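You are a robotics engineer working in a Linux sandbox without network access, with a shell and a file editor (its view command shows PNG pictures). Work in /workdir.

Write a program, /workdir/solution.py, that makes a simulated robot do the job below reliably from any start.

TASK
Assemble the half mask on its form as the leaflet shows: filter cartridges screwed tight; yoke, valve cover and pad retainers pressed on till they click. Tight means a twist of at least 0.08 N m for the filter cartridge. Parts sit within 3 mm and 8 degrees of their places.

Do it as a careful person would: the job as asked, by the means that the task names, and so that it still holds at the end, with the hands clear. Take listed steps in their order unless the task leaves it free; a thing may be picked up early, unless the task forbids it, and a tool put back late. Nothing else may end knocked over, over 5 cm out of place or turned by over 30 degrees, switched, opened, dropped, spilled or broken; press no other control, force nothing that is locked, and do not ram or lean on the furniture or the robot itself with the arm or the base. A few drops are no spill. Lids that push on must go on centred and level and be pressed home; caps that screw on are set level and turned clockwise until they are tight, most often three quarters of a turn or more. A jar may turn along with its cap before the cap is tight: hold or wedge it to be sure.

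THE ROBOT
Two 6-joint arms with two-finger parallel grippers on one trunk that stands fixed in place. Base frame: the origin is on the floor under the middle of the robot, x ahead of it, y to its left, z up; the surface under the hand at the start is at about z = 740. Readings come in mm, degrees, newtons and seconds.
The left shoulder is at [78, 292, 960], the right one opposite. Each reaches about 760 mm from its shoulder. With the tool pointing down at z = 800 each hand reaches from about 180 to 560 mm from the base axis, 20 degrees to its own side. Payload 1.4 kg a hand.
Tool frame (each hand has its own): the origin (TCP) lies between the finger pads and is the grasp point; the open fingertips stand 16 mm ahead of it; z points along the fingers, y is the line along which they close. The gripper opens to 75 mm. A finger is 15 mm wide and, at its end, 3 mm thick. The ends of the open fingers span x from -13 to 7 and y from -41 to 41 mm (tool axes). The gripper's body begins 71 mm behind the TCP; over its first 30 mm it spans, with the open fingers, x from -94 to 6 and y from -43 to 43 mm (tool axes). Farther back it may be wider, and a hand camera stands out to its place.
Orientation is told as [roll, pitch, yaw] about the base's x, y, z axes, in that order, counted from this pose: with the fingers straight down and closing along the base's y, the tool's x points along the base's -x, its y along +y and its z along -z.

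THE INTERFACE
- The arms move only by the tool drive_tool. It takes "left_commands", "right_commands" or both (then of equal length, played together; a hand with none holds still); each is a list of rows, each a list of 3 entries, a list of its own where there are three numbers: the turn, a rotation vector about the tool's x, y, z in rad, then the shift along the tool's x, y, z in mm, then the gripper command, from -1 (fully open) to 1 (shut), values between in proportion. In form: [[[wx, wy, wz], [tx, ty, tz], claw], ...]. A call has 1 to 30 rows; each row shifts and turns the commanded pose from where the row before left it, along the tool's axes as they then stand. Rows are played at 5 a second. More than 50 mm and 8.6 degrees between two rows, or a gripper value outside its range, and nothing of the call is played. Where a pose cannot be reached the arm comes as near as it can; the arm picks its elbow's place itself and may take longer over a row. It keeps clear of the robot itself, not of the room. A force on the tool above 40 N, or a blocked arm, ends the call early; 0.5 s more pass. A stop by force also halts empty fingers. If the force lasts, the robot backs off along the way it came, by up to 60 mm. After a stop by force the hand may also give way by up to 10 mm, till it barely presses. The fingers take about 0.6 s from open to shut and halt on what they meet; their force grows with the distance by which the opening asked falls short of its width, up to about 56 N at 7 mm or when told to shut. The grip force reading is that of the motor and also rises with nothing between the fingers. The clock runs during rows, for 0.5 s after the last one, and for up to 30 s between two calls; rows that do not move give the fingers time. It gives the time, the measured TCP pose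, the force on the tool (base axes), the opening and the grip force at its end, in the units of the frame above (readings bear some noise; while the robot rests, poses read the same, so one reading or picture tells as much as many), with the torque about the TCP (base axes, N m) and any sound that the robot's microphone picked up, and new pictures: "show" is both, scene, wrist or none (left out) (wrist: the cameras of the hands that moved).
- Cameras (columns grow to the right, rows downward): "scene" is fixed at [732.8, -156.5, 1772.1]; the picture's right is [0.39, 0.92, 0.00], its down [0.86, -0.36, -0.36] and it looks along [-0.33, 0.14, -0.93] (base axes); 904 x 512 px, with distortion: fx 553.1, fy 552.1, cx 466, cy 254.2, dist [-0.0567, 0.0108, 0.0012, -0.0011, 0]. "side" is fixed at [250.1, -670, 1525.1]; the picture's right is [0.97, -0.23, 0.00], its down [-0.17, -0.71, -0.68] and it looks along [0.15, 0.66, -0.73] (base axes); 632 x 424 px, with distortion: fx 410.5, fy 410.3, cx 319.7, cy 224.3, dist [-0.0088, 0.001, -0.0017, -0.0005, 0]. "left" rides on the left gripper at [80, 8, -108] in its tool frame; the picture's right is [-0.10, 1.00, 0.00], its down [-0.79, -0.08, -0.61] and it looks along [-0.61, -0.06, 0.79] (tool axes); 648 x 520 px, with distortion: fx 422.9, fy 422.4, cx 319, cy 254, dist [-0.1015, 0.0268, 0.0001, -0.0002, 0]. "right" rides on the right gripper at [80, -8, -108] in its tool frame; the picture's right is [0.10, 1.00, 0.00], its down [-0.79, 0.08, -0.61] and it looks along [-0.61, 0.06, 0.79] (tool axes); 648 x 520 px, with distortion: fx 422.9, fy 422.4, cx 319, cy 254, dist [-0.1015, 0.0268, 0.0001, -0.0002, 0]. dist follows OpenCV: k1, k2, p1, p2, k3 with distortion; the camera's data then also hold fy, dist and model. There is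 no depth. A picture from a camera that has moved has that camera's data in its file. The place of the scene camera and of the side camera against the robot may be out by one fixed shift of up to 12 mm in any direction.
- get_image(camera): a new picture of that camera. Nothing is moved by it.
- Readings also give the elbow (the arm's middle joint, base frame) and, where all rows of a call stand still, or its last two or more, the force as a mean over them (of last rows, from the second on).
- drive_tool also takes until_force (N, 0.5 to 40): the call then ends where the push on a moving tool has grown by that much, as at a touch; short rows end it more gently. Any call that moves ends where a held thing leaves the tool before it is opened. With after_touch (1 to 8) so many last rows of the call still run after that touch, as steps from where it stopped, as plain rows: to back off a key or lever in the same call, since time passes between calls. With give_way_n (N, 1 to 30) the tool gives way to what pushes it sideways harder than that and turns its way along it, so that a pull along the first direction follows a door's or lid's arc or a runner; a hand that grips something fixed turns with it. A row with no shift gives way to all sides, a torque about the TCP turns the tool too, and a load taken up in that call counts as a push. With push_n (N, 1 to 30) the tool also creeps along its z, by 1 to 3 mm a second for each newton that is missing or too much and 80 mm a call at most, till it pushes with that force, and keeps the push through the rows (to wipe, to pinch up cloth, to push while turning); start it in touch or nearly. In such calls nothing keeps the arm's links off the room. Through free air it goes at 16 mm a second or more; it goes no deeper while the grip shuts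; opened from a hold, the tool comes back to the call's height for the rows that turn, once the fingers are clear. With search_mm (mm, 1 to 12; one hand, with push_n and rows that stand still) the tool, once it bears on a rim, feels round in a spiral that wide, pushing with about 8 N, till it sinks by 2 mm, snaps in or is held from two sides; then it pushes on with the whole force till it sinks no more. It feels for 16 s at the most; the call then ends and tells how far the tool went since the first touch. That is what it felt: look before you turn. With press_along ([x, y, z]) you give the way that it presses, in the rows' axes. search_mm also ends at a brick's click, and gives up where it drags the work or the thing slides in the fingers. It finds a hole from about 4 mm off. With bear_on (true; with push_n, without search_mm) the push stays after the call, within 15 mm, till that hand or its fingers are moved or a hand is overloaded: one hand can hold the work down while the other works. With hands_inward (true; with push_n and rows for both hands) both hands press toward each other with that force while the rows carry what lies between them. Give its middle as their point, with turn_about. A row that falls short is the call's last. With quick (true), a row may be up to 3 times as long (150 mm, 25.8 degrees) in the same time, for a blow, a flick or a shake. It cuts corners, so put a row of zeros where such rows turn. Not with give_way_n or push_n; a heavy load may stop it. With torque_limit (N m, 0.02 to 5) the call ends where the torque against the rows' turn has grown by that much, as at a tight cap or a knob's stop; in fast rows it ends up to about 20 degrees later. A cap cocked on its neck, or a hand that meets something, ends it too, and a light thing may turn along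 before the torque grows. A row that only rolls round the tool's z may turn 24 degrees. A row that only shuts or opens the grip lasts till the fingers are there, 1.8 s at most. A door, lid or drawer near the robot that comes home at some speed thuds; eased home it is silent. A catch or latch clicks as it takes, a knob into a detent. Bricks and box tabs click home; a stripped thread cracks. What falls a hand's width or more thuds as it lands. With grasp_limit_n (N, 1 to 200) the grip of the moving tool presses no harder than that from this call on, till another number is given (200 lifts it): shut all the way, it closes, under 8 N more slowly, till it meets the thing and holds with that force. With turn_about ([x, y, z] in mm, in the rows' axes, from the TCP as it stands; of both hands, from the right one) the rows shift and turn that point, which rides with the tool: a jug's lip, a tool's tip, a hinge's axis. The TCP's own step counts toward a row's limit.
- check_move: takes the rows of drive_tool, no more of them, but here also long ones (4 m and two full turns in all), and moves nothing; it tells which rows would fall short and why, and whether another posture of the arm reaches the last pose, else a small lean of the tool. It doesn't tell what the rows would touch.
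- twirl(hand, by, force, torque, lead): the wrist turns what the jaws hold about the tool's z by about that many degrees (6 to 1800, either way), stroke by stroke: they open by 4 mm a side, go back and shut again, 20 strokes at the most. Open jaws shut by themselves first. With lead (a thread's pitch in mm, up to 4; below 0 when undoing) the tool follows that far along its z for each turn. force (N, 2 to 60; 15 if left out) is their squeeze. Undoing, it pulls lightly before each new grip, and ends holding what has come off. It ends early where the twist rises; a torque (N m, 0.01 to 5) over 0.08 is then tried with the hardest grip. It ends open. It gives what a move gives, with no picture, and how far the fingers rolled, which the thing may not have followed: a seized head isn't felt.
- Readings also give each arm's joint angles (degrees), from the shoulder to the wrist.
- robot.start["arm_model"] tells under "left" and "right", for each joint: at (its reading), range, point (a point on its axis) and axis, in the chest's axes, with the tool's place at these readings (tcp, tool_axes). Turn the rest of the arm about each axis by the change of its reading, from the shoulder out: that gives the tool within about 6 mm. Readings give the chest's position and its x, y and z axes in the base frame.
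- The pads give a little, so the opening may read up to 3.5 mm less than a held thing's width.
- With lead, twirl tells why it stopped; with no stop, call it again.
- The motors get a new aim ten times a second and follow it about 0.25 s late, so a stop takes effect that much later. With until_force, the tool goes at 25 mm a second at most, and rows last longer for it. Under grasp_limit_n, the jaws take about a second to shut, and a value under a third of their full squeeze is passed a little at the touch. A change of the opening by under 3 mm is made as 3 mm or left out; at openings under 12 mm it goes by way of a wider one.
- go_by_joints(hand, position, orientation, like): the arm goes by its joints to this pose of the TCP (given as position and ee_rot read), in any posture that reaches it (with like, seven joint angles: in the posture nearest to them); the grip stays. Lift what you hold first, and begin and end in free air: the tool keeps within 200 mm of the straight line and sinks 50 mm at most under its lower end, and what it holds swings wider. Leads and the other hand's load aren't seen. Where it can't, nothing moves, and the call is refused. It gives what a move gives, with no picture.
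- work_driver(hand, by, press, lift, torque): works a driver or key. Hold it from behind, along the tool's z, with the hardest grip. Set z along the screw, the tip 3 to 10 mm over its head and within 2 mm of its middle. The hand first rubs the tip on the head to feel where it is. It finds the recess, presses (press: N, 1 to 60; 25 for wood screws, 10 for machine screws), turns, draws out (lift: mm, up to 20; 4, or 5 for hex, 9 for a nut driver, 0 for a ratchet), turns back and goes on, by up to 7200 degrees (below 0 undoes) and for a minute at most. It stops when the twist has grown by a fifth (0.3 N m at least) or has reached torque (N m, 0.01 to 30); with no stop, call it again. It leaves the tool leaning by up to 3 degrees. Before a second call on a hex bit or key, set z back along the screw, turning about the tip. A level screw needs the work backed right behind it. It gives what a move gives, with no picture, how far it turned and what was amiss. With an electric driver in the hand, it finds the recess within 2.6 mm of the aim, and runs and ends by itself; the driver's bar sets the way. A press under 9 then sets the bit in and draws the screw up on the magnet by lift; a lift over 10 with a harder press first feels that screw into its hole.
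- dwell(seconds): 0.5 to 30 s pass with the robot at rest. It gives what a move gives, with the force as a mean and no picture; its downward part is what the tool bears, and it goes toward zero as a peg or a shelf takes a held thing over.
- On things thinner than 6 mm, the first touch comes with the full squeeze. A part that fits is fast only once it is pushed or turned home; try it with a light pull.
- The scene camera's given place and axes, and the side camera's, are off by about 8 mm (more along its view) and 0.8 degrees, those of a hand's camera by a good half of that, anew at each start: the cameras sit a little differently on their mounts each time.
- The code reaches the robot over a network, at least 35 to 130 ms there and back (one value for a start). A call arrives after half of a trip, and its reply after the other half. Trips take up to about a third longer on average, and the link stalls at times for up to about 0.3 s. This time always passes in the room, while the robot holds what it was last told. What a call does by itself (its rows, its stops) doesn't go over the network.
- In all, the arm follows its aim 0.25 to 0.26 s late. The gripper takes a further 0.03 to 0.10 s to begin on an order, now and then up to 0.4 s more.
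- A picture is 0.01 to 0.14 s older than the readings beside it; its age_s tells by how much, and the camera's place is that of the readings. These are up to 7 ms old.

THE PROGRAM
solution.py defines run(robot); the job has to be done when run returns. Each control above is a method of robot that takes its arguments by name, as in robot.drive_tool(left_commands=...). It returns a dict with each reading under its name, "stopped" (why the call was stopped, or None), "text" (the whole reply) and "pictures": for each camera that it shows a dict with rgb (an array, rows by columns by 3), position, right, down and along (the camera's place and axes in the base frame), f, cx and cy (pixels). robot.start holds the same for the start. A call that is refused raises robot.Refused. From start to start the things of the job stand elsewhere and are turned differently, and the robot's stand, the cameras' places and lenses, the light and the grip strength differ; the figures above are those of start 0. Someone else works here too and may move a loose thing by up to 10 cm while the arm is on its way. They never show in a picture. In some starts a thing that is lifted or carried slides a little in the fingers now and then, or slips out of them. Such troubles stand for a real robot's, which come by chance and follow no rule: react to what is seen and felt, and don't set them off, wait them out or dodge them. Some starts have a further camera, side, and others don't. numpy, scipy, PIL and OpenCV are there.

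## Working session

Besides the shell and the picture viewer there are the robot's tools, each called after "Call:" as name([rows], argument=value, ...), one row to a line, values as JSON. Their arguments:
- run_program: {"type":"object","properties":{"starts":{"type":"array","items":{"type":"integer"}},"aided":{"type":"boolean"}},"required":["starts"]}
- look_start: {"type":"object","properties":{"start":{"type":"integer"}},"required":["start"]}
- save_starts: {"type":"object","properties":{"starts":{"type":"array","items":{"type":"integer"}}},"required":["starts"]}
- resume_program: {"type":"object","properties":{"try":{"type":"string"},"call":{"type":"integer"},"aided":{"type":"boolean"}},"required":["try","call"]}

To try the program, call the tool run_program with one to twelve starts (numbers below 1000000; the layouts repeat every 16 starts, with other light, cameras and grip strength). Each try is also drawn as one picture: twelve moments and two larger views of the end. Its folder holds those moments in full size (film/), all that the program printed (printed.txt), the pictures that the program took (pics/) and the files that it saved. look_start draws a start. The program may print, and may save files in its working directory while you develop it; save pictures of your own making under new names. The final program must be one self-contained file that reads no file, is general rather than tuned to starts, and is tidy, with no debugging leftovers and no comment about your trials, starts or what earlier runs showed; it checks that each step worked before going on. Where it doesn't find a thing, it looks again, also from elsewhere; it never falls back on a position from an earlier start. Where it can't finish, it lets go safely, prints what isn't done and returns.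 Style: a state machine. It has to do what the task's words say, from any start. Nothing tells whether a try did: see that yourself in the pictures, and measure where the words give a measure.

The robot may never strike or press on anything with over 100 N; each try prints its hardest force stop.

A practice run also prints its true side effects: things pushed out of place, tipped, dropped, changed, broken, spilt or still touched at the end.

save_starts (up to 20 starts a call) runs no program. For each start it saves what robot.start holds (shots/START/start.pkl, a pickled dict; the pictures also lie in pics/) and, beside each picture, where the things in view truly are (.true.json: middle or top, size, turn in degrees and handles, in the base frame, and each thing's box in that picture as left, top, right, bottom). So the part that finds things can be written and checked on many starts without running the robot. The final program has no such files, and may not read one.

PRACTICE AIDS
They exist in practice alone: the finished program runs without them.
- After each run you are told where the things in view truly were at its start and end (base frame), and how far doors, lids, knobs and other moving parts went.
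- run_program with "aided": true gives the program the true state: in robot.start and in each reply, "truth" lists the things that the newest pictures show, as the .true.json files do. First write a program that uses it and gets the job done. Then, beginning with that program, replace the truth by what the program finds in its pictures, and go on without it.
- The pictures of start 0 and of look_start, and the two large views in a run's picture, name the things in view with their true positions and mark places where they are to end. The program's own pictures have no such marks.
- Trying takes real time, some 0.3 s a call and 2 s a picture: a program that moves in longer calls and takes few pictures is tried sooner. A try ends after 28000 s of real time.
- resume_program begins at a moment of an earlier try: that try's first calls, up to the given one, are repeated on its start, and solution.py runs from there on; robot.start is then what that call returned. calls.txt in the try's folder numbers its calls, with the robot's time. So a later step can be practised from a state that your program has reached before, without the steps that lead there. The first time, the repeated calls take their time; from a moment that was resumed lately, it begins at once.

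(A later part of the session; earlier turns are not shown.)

```bash
cd /workdir/dev; cat src/s30_fit.py src/s40_kinematics.py src/s50_map.py src/s55_things.py
```

```text
# ---------------------------------------------------------------- pictures and model fitting

class Picture:
    """One picture with its camera; `pose` is the camera's given place in the base frame."""

    def __init__(self, data):
        self.rgb = cv2.GaussianBlur(data["rgb"].astype(np.float32), (0, 0), 0.6)
        self.focal = np.array([data["f"], data.get("fy", data["f"])], float)
        self.centre = np.array([data["cx"], data["cy"]], float)
        self.dist = np.array(data.get("dist", np.zeros(5)), float)
        self.pose = pose(data["position"], nearest_rotation(np.array([data["right"], data["down"], data["along"]], float).T))
        self.size = np.array(self.rgb.shape[1::-1])
        self.blocked = np.zeros(self.rgb.shape[:2], np.uint8)
        self.tool = None

    def project(self, points):
        """Pixels of points in the camera's frame."""
        k1, k2, p1, p2, k3 = self.dist
        x, y = (np.clip(points[..., i] / np.maximum(points[..., 2], 1.0), -3, 3) for i in (0, 1))
        r2 = x * x + y * y
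        bend = np.minimum(r2, 1.5)
        radial = 1 + bend * (k1 + bend * (k2 + bend * k3))
        u = x * radial + 2 * p1 * x * y + p2 * (r2 + 2 * x * x)
        v = y * radial + 2 * p2 * x * y + p1 * (r2 + 2 * y * y)
        return np.stack([u, v], -1) * self.focal + self.centre

    def rays(self, pixels):
        matrix = np.array([[self.focal[0], 0, self.centre[0]], [0, self.focal[1], self.centre[1]], [0, 0, 1]])
        flat = cv2.undistortPoints(np.array(pixels, float).reshape(-1, 1, 2), matrix, self.dist)[:, 0]
        return np.c_[flat, np.ones(len(flat))]

    def sample(self, pixels, image=None):
        pixels = pixels.astype(np.float32)
        return cv2.remap(self.rgb if image is None else image, pixels[..., 0], pixels[..., 1],
                         cv2.INTER_LINEAR, borderMode=cv2.BORDER_REPLICATE)

    def mask_hand(self, eye, width):
        """Mark what the hand covers; `eye` is the camera's pose in the tool frame."""
        self.tool, patches = eye, [[(6.5, y, z) for y, z in ((-75, -62), (75, -62), (75, -105), (-75, -105))]]
        for side in (-1, 1):
            corners = finger_corners(width, side)
            patches += [corners[[0, 1, 2, 3, 4, 8]], corners[4:], corners[:8]]
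        for corners in patches:
            border = np.concatenate([np.linspace(a, b, 8) for a, b in zip(corners, np.roll(corners, -1, 0))])
            cv2.fillPoly(self.blocked, [np.rint(self.project(apply(inv(eye), border))).astype(np.int32)], 1)
        self.blocked = cv2.dilate(self.blocked, np.ones((7, 7), np.uint8))

    def shows(self, points):
        """Which points (camera frame) lie in the picture and are not behind the hand."""
        pixels = self.project(points)
        inside = ((pixels > 3) & (pixels < self.size - 4)).all(-1) & (points[..., 2] > 20)
        u, v = np.moveaxis(np.clip(pixels, 0, self.size - 1).astype(int), -1, 0)
        in_front = self.tool is not None and apply(self.tool, points)[..., 0] > TIP[0] + 3
        return inside & ((self.blocked[v, u] == 0) | in_front)


class Outline:
    """The edge points of a shape at pose T (camera frame) that a picture should show."""

    def __init__(self, picture, shape, T, hiders=(), most=900):
        points, normals, hues, weights, tags = shape.seen_from(inv(T)[:3, 3])
        seen = apply(T, points)
        pixels = picture.project(seen)
        keep = picture.shows(seen)
        for other, place in hiders:
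            back = inv(place)
            keep[keep] = ~other.hides(apply(back, seen[keep]), back[:3, 3], np.arange(1.0, 150, 2.0))
        keep = np.flatnonzero(keep)
        keep = keep[np.linspace(0, len(keep) - 1, min(most, len(keep))).astype(int)]
        self.points, self.pixels, self.hues, self.weights, self.tags = (v[keep] for v in (points, pixels, hues, weights, tags))
        seen, normals = seen[keep], normals[keep] @ T[:3, :3].T
        along = unit(picture.project(seen + 0.1 * unit(np.cross(normals, seen))) - self.pixels)
        across = along[:, ::-1] * (1, -1)
        self.across = across * np.sign((across * (picture.project(seen + 0.1 * normals) - self.pixels)).sum(1))[:, None]
        self.along = along


def contrast(slope, level, hues):
    """Edge strength (about 0 to 1) from colour slopes across an edge and the local brightness."""
    weights = HUE_WEIGHTS[hues].reshape((len(hues),) + (1,) * (slope.ndim - 2) + (3,))
    plain = 0.5 * np.sqrt((slope ** 2).mean(-1))
    strength = np.where(weights.any(-1), (slope * weights).sum(-1), plain)
    return strength, np.clip(np.tanh(strength / (0.06 * (level + 25))), 0, 1)


def edge_candidates(picture, outline, reach, count=4):
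    """For each outline point the best few edges across it: offsets (px) and strengths."""
    steps = np.arange(-reach - 1, reach + 1.01, 0.5)
    line = outline.pixels[:, None] + outline.across[:, None] * steps[:, None]
    colour = sum(picture.sample(line + outline.along[:, None] * t) for t in (-1.3, 0, 1.3)) / 3
    level = ndimage.uniform_filter1d(colour.mean(-1), 9, axis=1)[:, 1:-1]
    raw, strength = contrast(colour[:, 2:] - colour[:, :-2], level, outline.hues)
    before, here, after = raw[:, :-2], raw[:, 1:-1], raw[:, 2:]
    strength = strength[:, 1:-1] * ((here > before) & (here >= after))
    offsets = steps[2:-2] + 0.25 * (after - before) / np.maximum(2 * here - before - after, 1e-3) * (strength > 0)
    best = np.argsort(-strength * np.exp(-0.5 * (offsets / reach) ** 2), axis=1)[:, :count]
    return np.take_along_axis(offsets, best, 1), np.take_along_axis(strength, best, 1)


def best_shift(picture, outline, reach):
    """The picture shift (px) that lays an outline best on the edges, and its score."""
    stride = 2 if reach > 12 else 1
    smooth = cv2.GaussianBlur(picture.rgb, (0, 0), 0.6 * stride)
    slopes = np.dstack([cv2.Sobel(smooth, cv2.CV_32F, *d, scale=1 / 8) for d in ((1, 0), (0, 1))] + [smooth.mean(-1)])
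    slopes[picture.blocked > 0, :6] = 0
    grid = np.arange(-reach, reach + 1, stride)
    shifts = np.stack(np.meshgrid(grid, grid), -1).reshape(-1, 2)
    pick = np.linspace(0, len(outline.pixels) - 1, min(260, len(outline.pixels))).astype(int)
    u, v = np.moveaxis(np.clip(np.rint(outline.pixels[pick, None]).astype(int) + shifts, 0, picture.size - 1), -1, 0)
    local, across = slopes[v, u], outline.across[pick, None, :].astype(np.float32)
    slope = local[..., :3] * across[..., :1] + local[..., 3:6] * across[..., 1:]
    sideways = np.abs(local[..., :3] * across[..., 1:] - local[..., 3:6] * across[..., :1]).mean(-1)
    straight = 1 / (1 + (2 * sideways / (np.abs(slope).mean(-1) + 0.5)) ** 2)
    weights = outline.weights[pick] * np.where(outline.hues[pick] > 0, 1.0, 0.5)
    scores = weights @ (contrast(slope, local[..., 6], outline.hues[pick])[1] * straight) / weights.sum()
    scores *= 1 - 0.1 * (shifts ** 2).sum(1) / reach ** 2
    return shifts[scores.argmax()], scores.max()


def spread(T, shift=(0, 0, 0), turn=(0, 0, 0), camera_shift=0.0, camera_turn=0.0):
    """Covariance of a pose T (camera frame): its own play (mm, degrees, own axes) and the camera's."""
    own = np.kron(np.eye(2), T[:3, :3]) * np.r_[np.multiply(turn, np.ones(3)) * DEG, np.multiply(shift, np.ones(3))]
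    camera = np.block([[np.eye(3) * camera_turn * DEG, np.zeros((3, 3))],
                       [-skew(T[:3, 3]) * camera_turn * DEG, np.eye(3) * camera_shift]])
    return own @ own.T + camera @ camera.T + np.diag([1e-8] * 3 + [1e-4] * 3)


def difference(T, T0):
    return np.r_[rotvec(T[:3, :3] @ T0[:3, :3].T), T[:3, 3] - T0[:3, 3]]


def stepped(T, step):
    return pose(T[:3, 3] + step[3:], rot(step[:3]) @ T[:3, :3])


def pixel_jacobian(picture, T, points):
    seen = apply(T, points)
    flat = np.stack([picture.project(seen + 0.05 * e) - picture.project(seen - 0.05 * e) for e in np.eye(3)], -1) * 10
    return np.concatenate([np.cross((seen - T[:3, 3])[:, None], flat), flat], -1)


class Fit:
    """A shape laid on a picture: pose T in the camera's frame, its covariance, and how well it fits."""

    def __init__(self, picture, shape, guess, covariance, search=0, hiders=(), start=None, reaches=(7, 4, 3)):
        self.T, self.covariance, self.score, self.count = guess if start is None else start, covariance, 0.0, 0
        prior = np.linalg.inv(covariance)
        if search:
            outline = Outline(picture, shape, self.T, hiders)
            if len(outline.points) < 12:
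                return
            shift, _ = best_shift(picture, outline, search)
            J = pixel_jacobian(picture, self.T, outline.points).reshape(-1, 6)
            weight = 2.0 / len(outline.points)
            self.T = stepped(self.T, np.linalg.solve(weight * J.T @ J + prior, weight * J.T @ np.tile(shift, len(J) // 2)))
        for reach in reaches:
            outline = Outline(picture, shape, self.T, hiders)
            if len(outline.points) < 12:
                self.score = 0.0
                return
            offsets, strengths = edge_candidates(picture, outline, reach)
            J = (pixel_jacobian(picture, self.T, outline.points) * outline.across[..., None]).sum(1)
            error, step = difference(self.T, guess), np.zeros(6)
            for width in np.geomspace(reach * 0.45, max(0.6, reach * 0.2), 7):
                miss = offsets - (J @ step)[:, None]
                belief = strengths ** 2 * np.exp(-0.5 * (miss / width) ** 2)
                belief /= belief.sum(1, keepdims=True) + 0.06
                weight = outline.weights * belief.sum(1) / (6 * width ** 2)
                pull = outline.weights * (belief * miss).sum(1) / (6 * width ** 2)
                information = (J.T * weight) @ J + prior
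                step += np.linalg.solve(information, J.T @ pull - prior @ (error + step))
            self.T = stepped(self.T, step)
        miss = offsets - (J @ step)[:, None]
        self.hits = (np.minimum(strengths * 2.5, 1) * np.exp(-0.5 * (miss / 0.9) ** 2)).max(1)
        self.outline, self.count = outline, len(self.hits)
        self.score = float(np.average(self.hits, weights=outline.weights))
        self.covariance = np.linalg.inv(information)
        self.surprise = float(np.sqrt((error + step) @ prior @ (error + step)))



# ---------------------------------------------------------------- arm geometry

LIMITS = np.array([[-148, 173], [-88, 118], [31, 175], [-88, 88], [2, 178], [-118, 118]], float)
STIFFNESS = np.array([80.0, 80, 80, 10, 10, 10])  # N m / rad
UPPER_ARM, FOREARM, ELBOW_OFFSET, WRIST, HAND, TCP_OFFSET = 264.0, 245.0, 60.0, 73.9, 166.4, 44.0


def waist(hand):
    return np.array([60.0, 300.0 * SIDE[hand], 960.0])


def chain(hand, q):
    """Tool pose at joint angles q (degrees), with each joint's axis and a point on it."""
    s, (a, b, c, d, e, f) = SIDE[hand], np.multiply(q, DEG)
    out, normal = np.array([np.cos(a), -s * np.sin(a), 0]), np.array([s * np.sin(a), np.cos(a), 0])

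    def link(angle):
        return out * np.sin(angle) + Z * np.cos(angle)

    shoulder = waist(hand) + 20 * out
    elbow = shoulder + UPPER_ARM * link(b)
    wrist = elbow + FOREARM * link(b + c) + ELBOW_OFFSET * link(b + c - np.pi / 2)
    ahead, back = link(b + c + d), link(b + c + d + np.pi / 2)
    palm = wrist + WRIST * ahead
    z = ahead * np.sin(e) - s * normal * np.cos(e)
    x = back * np.cos(f) - s * np.cross(z, back) * np.sin(f)
    T = pose(palm + HAND * z + TCP_OFFSET * x, np.c_[x, np.cross(z, x), z])
    return T, np.array([-s * Z, normal, normal, normal, -s * back, -s * z]), np.array([waist(hand), shoulder, elbow, wrist, palm, palm])


def joints_for(hand, T):
    """Joint angles for tool poses (any leading shape); NaN where the arm is too short."""
    s, x, z = SIDE[hand], T[..., :3, 0], T[..., :3, 2]
    palm = T[..., :3, 3] - TCP_OFFSET * x - HAND * z - waist(hand)
    bearing = np.arctan2(palm[..., 1], palm[..., 0])
    out = np.stack([np.cos(bearing), np.sin(bearing), 0 * bearing], -1)
    tilt = np.arctan2((z * out).sum(-1), -z[..., 2])
    sideways = np.arcsin(np.clip(z[..., 1] * out[..., 0] - z[..., 0] * out[..., 1], -1, 1))
    r, h = np.hypot(palm[..., 0], palm[..., 1]) - WRIST * np.sin(tilt) - 20, palm[..., 2] + WRIST * np.cos(tilt)
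    lower = np.hypot(FOREARM, ELBOW_OFFSET)
    cosine = (r * r + h * h - UPPER_ARM ** 2 - lower ** 2) / (2 * UPPER_ARM * lower)
    bend = np.where(cosine < 1, np.arccos(np.clip(cosine, -1, 1)), np.nan)
    shoulder = np.arctan2(r, h) - np.arctan2(lower * np.sin(bend), UPPER_ARM + lower * np.cos(bend))
    elbow = bend + np.arctan2(ELBOW_OFFSET, FOREARM)
    back = -out * np.cos(tilt)[..., None] - Z * np.sin(tilt)[..., None]
    roll = np.arctan2((np.cross(back, x) * z).sum(-1), (back * x).sum(-1))
    return np.stack([-s * bearing, shoulder, elbow, np.pi - tilt - shoulder - elbow, np.pi / 2 + s * sideways, -s * roll], -1) / DEG


def slack(q):
    """Degrees to the nearest joint limit; negative where a pose is out of reach."""
    return np.nan_to_num(np.minimum(q - LIMITS[:, 0], LIMITS[:, 1] - q), nan=-99).min(-1)


# ---------------------------------------------------------------- what is known about the room and the arms

class Map:
    """A Kalman filter over the arms' joint offsets, the table's height and the places of standing things."""

    OFFSETS = {"left": slice(0, 6), "right": slice(6, 12)}
    SAG = np.array([0, 0.12, 0.04, 1.0, 0.8, 0]) / 100
    PLAY = np.array([0.2, 0.14, 0.14, 0.2, 0.2, 0.25])

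    def __init__(self):
        self.state = np.r_[np.tile([0, -1.0, 0, -0.2, 0, 0], 2), 740.0]
        self.cover = np.diag(np.r_[np.tile([1.0, 1.2, 1.3, 1.8, 1.6, 2.2], 2), 2.5] ** 2)

    @property
    def table(self):
        return self.state[12]

    def joint_error(self, hand, q):
        """True minus read joint angles: fixed offsets, and the sag under the hand's weight."""
        T, axes, points = chain(hand, q)
        levers = (axes * np.cross(apply(T, (-35, 0, -120)) - points, -Z)).sum(1)
        return self.state[self.OFFSETS[hand]] + self.SAG * levers

    def add(self):
        """Room for one more thing: x, y, height over the table, yaw."""
        self.state, self.cover = np.pad(self.state, (0, 4)), np.pad(self.cover, (0, 4))
        return slice(len(self.state) - 4, len(self.state))

    def put(self, slot, T, doubt):
        self.state[slot] = (*T[:2, 3], T[2, 3] - self.table, yaw_of(T))
        self.cover[slot], self.cover[:, slot] = 0, 0
        self.cover[slot, slot] = np.diag(np.square(doubt))

    def loosen(self, slot, doubt):
        self.cover[slot, slot] += np.diag(np.square(doubt))

    def place(self, slot):
        x, y, lift, yaw = self.state[slot]
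        return upright((x, y, self.table + lift), yaw)

    def predict(self, view, slot):
        """A thing's pose in a hand camera's frame, its covariance, and its slopes against the state."""
        tool, axes, points = chain(view.hand, view.q + self.joint_error(view.hand, view.q))
        back, place = inv(tool @ view.tool), self.place(slot)
        R, T = back[:3, :3], back @ place
        H = np.zeros((6, len(self.state)))
        joints = -DEG * np.vstack([R @ axes.T, R @ np.cross(axes, place[:3, 3] - points).T])
        H[:, self.OFFSETS[view.hand]] = joints
        H[3:, 12] = R @ Z
        H[:, slot] = np.block([[np.zeros((3, 3)), DEG * R[:, 2:]], [R, np.zeros((3, 1))]])
        noise = (joints * self.PLAY) @ (joints * self.PLAY).T + spread(T, 0.3, (0.2, 0.2, 0.1), 0.5, 0.15)
        return T, H @ self.cover @ H.T + noise, H

    def learn(self, view, slot, fit):
        T, S, H = self.predict(view, slot)
        gain = self.cover @ H.T @ np.linalg.inv(S)
        self.state += gain @ difference(fit.T, T)
        self.cover -= gain @ (S - fit.covariance) @ gain.T


# ---------------------------------------------------------------- things, grips and obstacles

def raised(T, height):
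    return moved(T, Z * height)


def leaning(azimuth, tilt):
    """Tool axes that point `tilt` degrees off the vertical toward `azimuth` and close level."""
    return rot(Z * azimuth * DEG) @ rot(-Y * tilt * DEG) @ DOWN


class Kind:
    """A sort of part. `holds` are (x, y, width, azimuths, cost); the fingertips go `level` mm over its foot."""

    TILTS = np.arange(-25, 59, 3.0)
    AROUND = np.arange(-180, 180, 7.5)

    def __init__(self, name, shape, radius, height, width=0.0, level=0.0, squeeze=20.0, period=0.0, softness=0.0, weight=0.0, holds=None, lumps=None):
        self.name, self.shape, self.radius, self.height = name, shape, radius, height
        self.level, self.squeeze, self.period, self.softness, self.weight = level, squeeze, period, softness, weight
        self.lumps = np.array(lumps or [(0, 0, 0, 0, radius, height)], float)
        self.grips, self.tilts, self.widths, self.costs = map(np.array, zip(*[
            (self.grip(x, y, azimuth, tilt), tilt, span, cost(azimuth))
            for x, y, span, azimuths, cost in holds or [(0, 0, width, self.AROUND, lambda azimuth: 0)]
            for azimuth in azimuths for tilt in self.TILTS]))

    def grip(self, x, y, azimuth, tilt):
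        """The tool's pose in the part's frame, with the fingers' lowest corner just short of (x, y)."""
        R = leaning(azimuth, tilt)
        corner = TIP if tilt >= 0 else TIP - 13.4 * X
        short = np.clip((45 - tilt) / 10, 0, 5) if tilt >= 0 else -4.0
        return pose((x, y, self.level) - R @ corner - short * rot(Z * azimuth * DEG)[:, 0], R)


def port_hold(x, y):
    """Fingers on a port bear the facepiece best where they close along the line to its middle."""
    return x, y, 30.7, Kind.AROUND, lambda azimuth: 10 * abs(np.cos(np.arctan2(y, x) - azimuth * DEG)) ** 2


FORM = Kind("form", form_shape(), 128, 46, period=360, lumps=[(0, 0, *PLATE[:2], 0, 10), (-8, 0, 0, 0, 54, 46), (20, 0, 0, 0, 42, 46)])
FACEPIECE = Kind("facepiece", facepiece_shape(), 67, 67, level=61, squeeze=45, period=360, weight=0.7,
                 holds=[port_hold(*at) for at in PORTS.values()],
                 lumps=[(-8, 0, 0, 0, 60, 42), (20, 0, 0, 0, 47, 42), (-8, 0, 0, 0, 50, 56), (18, 0, 0, 0, 40, 56), (*LUG, 3.3, 7.7, 0, 62)]
                 + [(*at, 0, 0, radius, top) for at in PORTS.values() for radius, top in ((19, 58.6), (15.4, 67))])
YOKE = Kind("yoke", yoke_shape(), 47, 12, level=3.5, squeeze=35, period=180, lumps=[(0, 0, 46, 10, 0, 12)],
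            holds=[(x * end, 0, width, (90 + 90 * end,), lambda azimuth, cost=cost: cost)
                   for end in (-1, 1) for x, width, cost in ((0, 14.7, 0), (24, 11.5, 4), (41, 19.8, 9))])
OUTLET = Kind("outlet valve", valve_shape("orange"), 10.5, 16, width=9, level=6, squeeze=20, softness=0.25)
INLET = Kind("inlet valve", valve_shape("yellow"), 10.5, 16, width=9, level=6, squeeze=20, softness=0.25)
COVER = Kind("valve cover", can_shape(19, 24.9, 0.3, "dark", (15.3,)), 19, 25, width=38, level=11, squeeze=25)
CARTRIDGE = Kind("cartridge", cartridge_shape(), 29, 36, width=57.5, level=20, squeeze=25, weight=0.5)
PAD = Kind("dust pad", can_shape(22, 9.8, 0.4, "grey"), 22, 10, width=44, level=4.5, squeeze=10, softness=0.2)
RETAINER = Kind("retainer", can_shape(29.5, 13.4, 0.2, "blue", (26.25, 13.7, 12.0)), 29.5, 13.5, width=59, level=4, squeeze=20)


class Thing:
    """One part: where it stands, and whether it is loose, held or mounted."""

    def __init__(self, kind, room, T, doubt):
        self.kind, self.room, self.slot = kind, room, room.add()
        self.stands(T, doubt)

    def stands(self, T, doubt, lift=0.3, state="loose"):
        self.state = state
        self.room.put(self.slot, T if self.kind.period else pose(T[:3, 3]), (doubt, doubt, lift, 0.6 * doubt * bool(self.kind.period)))

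    def loosen(self, doubt):
        self.room.loosen(self.slot, (doubt, doubt, 0.3 * doubt, 0.8 * doubt * bool(self.kind.period)))

    @property
    def place(self):
        return self.room.place(self.slot)

    def lumps(self):
        """Rounded boxes that stand for this thing: x, y, yaw, half length, half width, radius, top."""
        T, lumps = self.place, self.kind.lumps
        middles = apply(T, np.c_[lumps[:, :2], lumps[:, 5]])
        return np.c_[middles[:, :2], np.full(len(lumps), yaw_of(T)), lumps[:, 2:5], middles[:, 2]]


def hand_points(hand, width):
    """Spheres (x, y, z, radius) on the hand's outside, in the tool frame."""
    points = []
    for side in (-1, 1):
        c = finger_corners(width, side)
        for a, b, n in ((4, 8, 6), (3, 2, 4), (2, 1, 4), (4, 5, 3), (5, 6, 8)):
            points += [(*p, 0) for p in np.linspace(c[a], c[b], n)]
        points += [(x, side * y, z, 3) for x in (4, -44, -91) for y, z in ((max(width / 2 + 22, 40), -65), (45, -98))]
    points += [(x, y, -68, 3) for x in (4, -91) for y in (-20, 0, 20)]
    points += [(-44, 0, z, 38) for z in (-125, -166, -205)]
    points += [(x, 8 * SIDE[hand], -112, radius) for x, radius in ((20, 8), (40, 8), (60, 8), (83, 17))]
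    return np.array(points, float)


def clearances(points, lumps):
    """Distance from spheres (any leading shape, by 4) to the nearest of the lumps."""
    x, y, yaw, length, breadth, radius, top = lumps.T.astype(np.float32)
    points = points.astype(np.float32)
    dx, dy, cos, sin = points[..., :1] - x, points[..., 1:2] - y, np.cos(yaw * DEG), np.sin(yaw * DEG)
    aside = np.hypot(np.maximum(np.abs(dx * cos + dy * sin) - length, 0), np.maximum(np.abs(dy * cos - dx * sin) - breadth, 0)) - radius
    above = points[..., 2:3] - top
    distance = np.where((aside > 0) & (above > 0), np.hypot(aside, above), np.maximum(aside, above))
    return distance.min(-1) - points[..., 3]


def carried(poses, points):
    """Spheres given in the tool frame, at each of the tool's poses."""
    centres = points[:, :3] @ np.swapaxes(poses[..., :3, :3], -1, -2) + poses[..., None, :3, 3]
    return np.concatenate([centres, np.broadcast_to(points[:, 3:], centres.shape[:-1] + (1,))], -1)
```

```bash
cd /workdir/dev; cat src/s60_arm.py src/s70_bench.py src/s80_plan.py
```

```text
# ---------------------------------------------------------------- moving an arm

class Trouble(Exception):
    """A step did not work out."""


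def eased(n):
    """n shares from just above 0 up to 1, slow at both ends."""
    t = np.arange(1, n + 1) / n
    return t - 0.6 * np.sin(2 * np.pi * t) / (2 * np.pi)


def between(A, B, share):
    return pose(A[:3, 3] + share * (B[:3, 3] - A[:3, 3]), A[:3, :3] @ rot(share * rotvec(A[:3, :3].T @ B[:3, :3])))


def apart(A, B):
    """Distance (mm) and angle (degrees) between two poses."""
    return np.linalg.norm(A[:3, 3] - B[:3, 3]), np.linalg.norm(rotvec(A[:3, :3].T @ B[:3, :3])) / DEG


class Arm:
    """One arm, moved in true poses: joint offsets and friction are made up for here."""

    FRICTION = np.array([0.17, 0.33, 0.17, 0.2, 0.2, 0.2])

    def __init__(self, robot, readings, room, hand):
        self.robot, self.readings, self.room, self.hand = robot, readings, room, hand
        self.aim, self.aim_doubt, self.claw = self.read, self.doubt(2.0, 0.3), -1.0
        self.eye, self.eye_doubt = camera_mount(hand), spread(inv(camera_mount(hand)), 0, 0, 5.0, 0.3)
        self.heard, self.drift = "", np.eye(4)
        self.load, self.shapes, self.in_hand, self.gripped = None, [], np.eye(4), np.eye(4)

    def reading(self, name):
        return self.readings[f"{self.hand}_{name}"]

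    @property
    def read(self):
        return pose(self.reading("position"), Rotation.from_euler("xyz", self.reading("ee_rot"), degrees=True).as_matrix() @ DOWN)

    @property
    def q(self):
        """The true joint angles."""
        q = joints_for(self.hand, self.read)
        return q + self.room.joint_error(self.hand, q)

    @property
    def tool(self):
        return chain(self.hand, self.q)[0]

    @property
    def width(self):
        return self.reading("grip_width")

    def call(self, control, **arguments):
        reply = getattr(self.robot, control)(**arguments)
        self.readings.update(reply)
        self.heard += reply.get("heard") or ""
        return reply

    def play(self, aims, **options):
        """Send aims (in the motors' own terms) as rows; gives the reason of an early stop, if any."""
        rows = []
        for aim in aims:
            distance, angle = apart(self.aim, aim)
            self.aim_doubt = self.aim_doubt + self.doubt(0.1 * np.sqrt(distance), 0.008 * np.sqrt(distance))
            count = int(max(distance / 48, angle / 8.3)) + 1
            for T in [between(self.aim, aim, (k + 1) / count) for k in range(count)]:
                step, self.aim = inv(self.aim) @ T, T
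                rows.append([rotvec(step).tolist(), step[:3, 3].tolist(), float(self.claw)])
        for first in range(0, len(rows), 30):
            reply = self.call("drive_tool", **{self.hand + "_commands": rows[first:first + 30]}, **options)
            stop = reply["stopped"] or next((key for key in reply if "out of reach" in key), None)
            if stop:
                self.aim, self.aim_doubt = self.read, self.doubt(10.0, 2.0)
                return stop
        return None

    @staticmethod
    def doubt(shift, turn):
        return np.diag(np.repeat((turn * DEG, shift), 3) ** 2)

    def trim(self, q):
        """The motors' aim wanders off the sum of the rows: correct it by where the arm came to rest in free air."""
        T, axes, points = chain(self.hand, q)
        play = np.c_[axes, np.cross(axes, T[:3, 3] - points)].T * DEG * (0.1, 0.13, 0.15, 0.15, 0.15, 0.2)
        weight = np.linalg.inv(self.aim_doubt + play @ play.T + self.doubt(0.45, 0.04))
        miss = difference(self.read, T)
        miss *= min(1.0, 6 / np.sqrt(miss @ weight @ miss + 1e-9))
        self.aim = stepped(self.aim, self.aim_doubt @ weight @ miss)
        self.aim_doubt = self.aim_doubt - self.aim_doubt @ weight @ self.aim_doubt

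    def leads(self, q, force, point):
        """How far (degrees) the soft joints must be led for `point` (tool frame) to push with a force."""
        T, axes, points = chain(self.hand, q)
        return np.cross(axes, apply(T, point) - points) @ force / 1000 / STIFFNESS / DEG

    def follow(self, path, pushes=None, free=True, **options):
        """Follow true joint angles. Each joint is led by its friction while it turns, by the load, and by `pushes` (degrees).
        In free air a last rocking of the aim, within the friction, brings each joint to its place from either side."""
        now, lead, aims = joints_for(self.hand, self.read), np.zeros(6), []
        for q, push in zip(path, np.zeros_like(path) if pushes is None else pushes):
            wanted = q - self.room.joint_error(self.hand, q - self.room.joint_error(self.hand, q))
            step = np.where(np.abs(wanted - now) > 0.02, wanted - now, 0)
            lead, now = np.where(step == 0, lead, np.sign(step) * self.FRICTION), now + step
            bearing = self.leads(q, Z * self.load.kind.weight, self.in_hand[:3, 3]) if self.load else 0
            aims.append(now + lead + bearing + push)
        aims += [now + bearing + self.FRICTION * k for k in (1, 1, -1, -1, 0)] if free else [aims[-1]] * 2
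        stop = self.play([chain(self.hand, np.clip(q, LIMITS[:, 0] + 0.3, LIMITS[:, 1] - 0.3))[0] for q in aims], **options)
        if free and not stop and slack(now) > 1:
            self.trim(now)
        return stop

    def work(self, steps, point, **options):
        """Go through (pose, force) steps, one a row, with `point` (tool frame) pushing by that force."""
        path = joints_for(self.hand, inv(self.drift) @ np.array([T for T, _ in steps]))
        if np.isnan(path).any():
            raise Trouble("a pose is out of reach")
        return self.follow(path, [self.leads(q, force, point) for q, (_, force) in zip(path, steps)], free=False, **options)

    def seen_tool(self):
        """The tool's pose as corrected by the latest picture."""
        return self.drift @ self.tool

    def load_points(self):
        """Spheres round the held thing, in the tool frame."""
        if not self.load:
            return np.zeros((0, 4))
        x, y, length, breadth, radius, _ = self.load.kind.lumps[0]
        ring = [(x + (length + radius) * np.cos(a), y + (breadth + radius) * np.sin(a), 0) for a in np.arange(12) * np.pi / 6]
        return np.c_[apply(self.in_hand, ring), np.zeros(12)]

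    def line(self, start, end, speed):
        """Joint angles along the straight way between two poses, about `speed` mm a row apart."""
        distance, angle = apart(start, end)
        return joints_for(self.hand, np.array([between(start, end, s) for s in eased(int(max(distance, 6 * angle) / speed * 1.3) + 1)]))

    def move(self, T, speed=15.0, **options):
        path = self.line(self.tool, inv(self.drift) @ T, speed)
        if np.isnan(path).any():
            raise Trouble("a pose is out of reach")
        return self.follow(path, **options)

    def settle(self, T, within=0.6, tries=4):
        for _ in range(tries):
            self.move(T, speed=max(3.0, apart(self.seen_tool(), T)[0] / 6))
            if np.linalg.norm(apply(self.seen_tool(), TIP) - apply(T, TIP)) < within:
                break

    def grip(self, width, **options):
        """Set the opening (mm) without moving the arm."""
        self.claw = float(np.clip(1 - 2 * width / 75.5, -1, 1))
        return self.play([self.aim] * 3, **options)

    def view(self):
        """A new picture from this hand, with the joint readings that belong to it."""
        picture = Picture(self.robot.get_image(camera=self.hand)["pictures"][self.hand])
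        picture.hand, picture.q = self.hand, joints_for(self.hand, picture.pose @ inv(camera_mount(self.hand)))
        if self.width > 60 and np.trace(self.eye_doubt[3:, 3:]) > 0.02:
            self.find_eye(picture)
        picture.mask_hand(self.eye, self.width)
        return picture

    def find_eye(self, picture):
        """Place the camera on the hand by the outline of the open fingers."""
        unknown = np.trace(self.eye_doubt[3:, 3:]) > 9
        fit = Fit(picture, fingers_shape(self.hand, self.width), inv(self.eye), self.eye_doubt,
                  search=56 * unknown, reaches=(20, 12, 7, 4, 3) if unknown else (4, 3))
        if fit.score > 0.7:
            self.eye, self.eye_doubt = inv(fit.T), fit.covariance
        return fit


# ---------------------------------------------------------------- looking, reaching and carrying

class Bench:
    """The two arms at the table, with everything that is known to stand on it."""

    STAND = (0, 0, 0, 168, 435, 0, 858)
    CRUISE = 82.0

    def __init__(self, robot):
        self.robot, self.room = robot, Map()
        readings = dict(robot.start)
        self.arms = {hand: Arm(robot, readings, self.room, hand) for hand in SIDE}
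        self.things, self.clutter = [], [self.STAND]

    # ---- free space

    def lumps(self, without=()):
        return np.vstack([self.clutter] + [t.lumps() for t in self.things if t.state != "held" and t not in without])

    def room_for(self, arm, poses, width, without=(), load=None):
        """Clearance (mm) of the hand, and of what it holds, at each pose. The fingertips may come down to the table."""
        points = hand_points(arm.hand, width)
        spheres = carried(poses, points if load is None else np.vstack([points, load]))
        lumps = self.lumps(without)
        middle, size = poses[:, :2, 3].mean(0), np.ptp(poses[:, :2, 3], axis=0).max() + 260
        lumps = lumps[np.hypot(*(lumps[:, :2] - middle).T) < size + np.hypot(*lumps[:, 3:5].T) + lumps[:, 5]]
        gaps = np.concatenate([clearances(part, lumps).min(-1) for part in np.array_split(spheres, len(poses) // 150 + 1)])
        upper = points[:, 2] < -30
        return np.minimum(gaps, (spheres[:, :len(points)][:, upper, 2] - points[upper, 3]).min(-1) - self.room.table)

    def comfort(self, arm, poses, width, without=(), rise=30.0):
        """How well an arm takes each pose and comes down to it; below zero where it cannot."""
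        offsets = self.room.state[Map.OFFSETS[arm.hand]]
        above = poses.copy()
        above[:, 2, 3] += rise
        q = joints_for(arm.hand, poses)
        free = np.minimum(slack(q - offsets), slack(joints_for(arm.hand, above) - offsets) + 1.5) - 2
        score, fit = np.full(len(poses), -99.0), free > 0
        if fit.any():
            gap = np.minimum(self.room_for(arm, poses[fit], width, without), self.room_for(arm, above[fit], width, without)) - 3
            least = np.minimum(free[fit], gap * 1.5)
            score[fit] = np.where(least > 0, 1 + 14 * np.tanh(least / 14) + 4 * np.exp(-(q[fit, 5] / 60) ** 2), -99)
        return score

    def travel(self, arm, T, without=(), speed=40.0):
        """Go to a pose by rising, swinging over at a safe height and coming down."""
        start, load = arm.tool, arm.load_points()
        points = np.vstack([hand_points(arm.hand, arm.width), load])
        offsets = self.room.state[Map.OFFSETS[arm.hand]]

        def via(end, height, inward):
            spheres = carried(end, points)
            lift = max(0.0, self.room.table + height - (spheres[:, 2] - spheres[:, 3]).min())
            out = unit((end[:3, 3] - waist(arm.hand)) * (1, 1, 0))
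            options = [turned(moved(end, Z * lift - out * inward * k), np.cross(out, Z) * lean * DEG, end[:3, 3] + Z * lift)
                       for k, lean in ((1, 0), (1, 15), (1, 30)) ] + [moved(end, Z * lift - out * d) for d in (15, 30, 60, 100)]
            return next((V for V in options if slack(joints_for(arm.hand, V) - offsets) > 0.5), None)

        best = (-1e9, None)
        for height, inward in itertools.product((self.CRUISE, 125, 160, 200), (0, -40, 50)):
            first, last = via(start, height, inward), via(T, height, inward)
            if first is None or last is None:
                continue
            qa, qb = joints_for(arm.hand, first), joints_for(arm.hand, last)
            swing_over = qa + (qb - qa) * eased(int(max(apart(first, last)[0], 5 * np.abs(qb - qa).max()) / speed * 1.3) + 1)[:, None]
            legs = [arm.line(start, first, 25), swing_over, arm.line(last, T, 25)]
            path = np.vstack(legs)
            if np.isnan(path).any() or slack(path - offsets).min() < min(0, slack(arm.q - offsets)):
                continue
            poses = np.array([chain(arm.hand, q)[0] for q in path])
            gaps = self.room_for(arm, poses, arm.width, without, load)
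            ends = self.room_for(arm, np.array([start, T]), arm.width, without, load)
            wanted = np.minimum(22, np.minimum(*[gap - 2 + 0.15 * np.linalg.norm(poses[:, :3, 3] - end[:3, 3], axis=1)
                                                 for gap, end in zip(ends, (start, T))]))
            over = carried(poses[len(legs[0]):][:len(swing_over)], points)
            margin = min((gaps - wanted).min(), (over[..., 2] - over[..., 3]).min() - self.room.table - self.CRUISE + 10)
            best = max(best, (margin, path), key=lambda option: option[0])
            if margin >= 0:
                break
        if best[0] < -8:
            raise Trouble("no free way there")
        stop = arm.follow(best[1])
        if stop:
            raise Trouble(f"the arm was stopped: {stop}")

    def park(self, arm):
        T = pose((290, 400 * SIDE[arm.hand], 960), leaning(20 * SIDE[arm.hand], 20))
        if apart(arm.tool, T)[0] > 25:
            self.travel(arm, T)

    def use(self, hand):
        """The arm of that hand, with the other one out of its way."""
        self.park(next(arm for arm in self.arms.values() if arm.hand != hand))
        return self.arms[hand]

    # ---- sight

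    def hiders(self, view, arm, thing, T):
        """Other things that may stand between the camera and a thing at T (camera frame)."""
        back = inv(arm.seen_tool() @ view.tool)
        others = [(t.kind, back @ t.place) for t in self.things if t is not thing and t.state != "held"]
        if arm.load and arm.load is not thing:
            others.append((arm.load.kind, inv(view.tool) @ arm.in_hand))

        def in_the_way(kind, place):
            (a, ra), (b, rb) = [(apply(P, Z * k.height / 2), np.hypot(k.radius, k.height / 2)) for k, P in ((kind, place), (thing.kind, T))]
            da, db = np.linalg.norm(a), np.linalg.norm(b)
            return da - ra < db + rb and np.arccos(np.clip(a @ b / da / db, -1, 1)) < ra / da + rb / db

        return [(kind.shape, place) for kind, place in others if in_the_way(kind, place)]

    def see(self, arm, view, thing, least=0.55):
        """Fit a standing thing in a hand's picture. A good fit corrects the map and the arm's drift."""
        T, S, _ = self.room.predict(view, thing.slot)
        reach = int(min(70, 3 * np.sqrt(S[3, 3] + S[4, 4]) * view.focal[0] / max(T[2, 3], 60)))
        fit = Fit(view, thing.kind.shape, T, S, search=max(reach, 6), hiders=self.hiders(view, arm, thing, T))
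        if fit.score < least or fit.count < 20 or fit.surprise > 6:
            return None
        self.room.learn(view, thing.slot, fit)
        arm.drift = thing.place @ inv(fit.T) @ inv(chain(arm.hand, view.q + self.room.joint_error(arm.hand, view.q))[0] @ view.tool)
        return fit

    def see_load(self, arm, view):
        """Fit the held thing, which tells how it lies in the hand. A slip makes for a wider search."""
        kind, back = arm.load.kind, inv(view.tool)
        hiders, best = self.hiders(view, arm, arm.load, back @ arm.in_hand), None
        for guess, shift, turn in ((arm.gripped, 0.7, 2), (arm.in_hand, 2, 5), (arm.in_hand, 5, 10)):
            T = back @ guess
            S = spread(T, shift, np.multiply((1, 1, bool(kind.period)), turn))
            fits = [Fit(view, shape, T, S, int(7 * shift), hiders, back @ arm.in_hand, (7, 4, 3) if shift < 1 else (12, 8, 5, 3)) for shape in arm.shapes]
            fit, shape = max(zip(fits, arm.shapes), key=lambda pair: pair[0].score)
            if fit.count >= 15 and fit.score > (best.score + 0.06 if best else 0.55):
                best, arm.shapes = fit, [shape]
                if shift > 1:
                    arm.gripped = view.tool @ fit.T
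            if best and best.score > 0.62 and best.surprise < 3:
                break
        if best:
            arm.in_hand = view.tool @ best.T
        return best

    # ---- taking up

    def opening(self, width):
        return min(75.0, width + 23)

    def takes(self, arm, kind, place, without):
        """The comfort of each of a kind's grips with the part at `place`."""
        score = np.zeros(len(kind.grips))
        for width in np.unique(kind.widths):
            some = kind.widths == width
            score[some] = self.comfort(arm, place @ kind.grips[some], self.opening(width), without)
        return score

    def pick(self, arm, thing, index):
        kind, grip, width = thing.kind, thing.kind.grips[index], thing.kind.widths[index]
        arm.grip(self.opening(width), grasp_limit_n=kind.squeeze)
        over = kind.height - kind.level
        for rise in (over + 60, over + 40, over + 25):
            if slack(joints_for(arm.hand, raised(thing.place @ grip, rise)) - self.room.state[Map.OFFSETS[arm.hand]]) > 1:
                break
        self.travel(arm, raised(thing.place @ grip, rise))
        for height in (over + 9, 0):
            if not self.see(arm, arm.view(), thing):
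                raise Trouble(f"the {kind.name} is not where it was")
            arm.settle(raised(thing.place @ grip, height + 1), within=1.5)
        for _ in range(3):
            if not self.see(arm, arm.view(), thing) or apart(arm.seen_tool(), thing.place @ grip)[0] < 1.2:
                break
            arm.settle(thing.place @ grip, within=0.8)
        arm.in_hand = inv(arm.seen_tool()) @ thing.place
        arm.grip(0, grasp_limit_n=kind.squeeze)
        arm.in_hand[1, 3] = inv(grip)[1, 3]
        arm.load, arm.gripped, thing.state = thing, arm.in_hand, "held"
        arm.shapes = [kind.shape.squashed(arm.in_hand[1, :3], share) for share in np.arange(1, 0.999 - kind.softness, -0.025)]
        arm.move(raised(arm.seen_tool(), 25), speed=8)
        return self.see_load(arm, arm.view())


# ---------------------------------------------------------------- choosing a grip

class Plan:
    """One arm carries a part by one grip, and sets it down turned by `turn` degrees from the goal's own axes."""

    def __init__(self, score=-99.0, arm=None, grip=0, turn=0.0):
        self.score, self.arm, self.grip, self.turn = score, arm, grip, turn


def plan_carry(bench, thing, start, goal, base=None, leans=(0,)):
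    """The best single carry from `start` to `goal`; `leans` are the rolls about its own x that the part may arrive with."""
    kind, best = thing.kind, Plan()
    for arm in bench.arms.values():
        take = bench.takes(arm, kind, start, [thing])
        if take.max() < 0:
            continue

        def give(turn):
            return np.max([bench.takes(arm, kind, goal @ upright((0, 0, 0), turn) @ pose(turn=rot(X * lean * DEG)), [thing, base]) - 0.4 * abs(lean)
                           for lean in leans], 0)

        if kind.period:
            gives = [(turn, give(turn)) for turn in np.arange(0, 360, kind.period)]
        else:
            straight = give(0).reshape(len(Kind.AROUND), -1)
            gives = [(turn - Kind.AROUND[0], np.roll(straight, -k, 0).ravel()) for k, turn in enumerate(Kind.AROUND)]
        for turn, there in gives:
            score = np.minimum(take, there) + 0.25 * (take + there) - kind.costs - 0.12 * np.abs(kind.tilts - 12) - 0.04 * np.maximum(kind.tilts - 30, 0) ** 2
            if score.max() > best.score:
                best = Plan(score.max(), arm, score.argmax(), turn)
    return best
```

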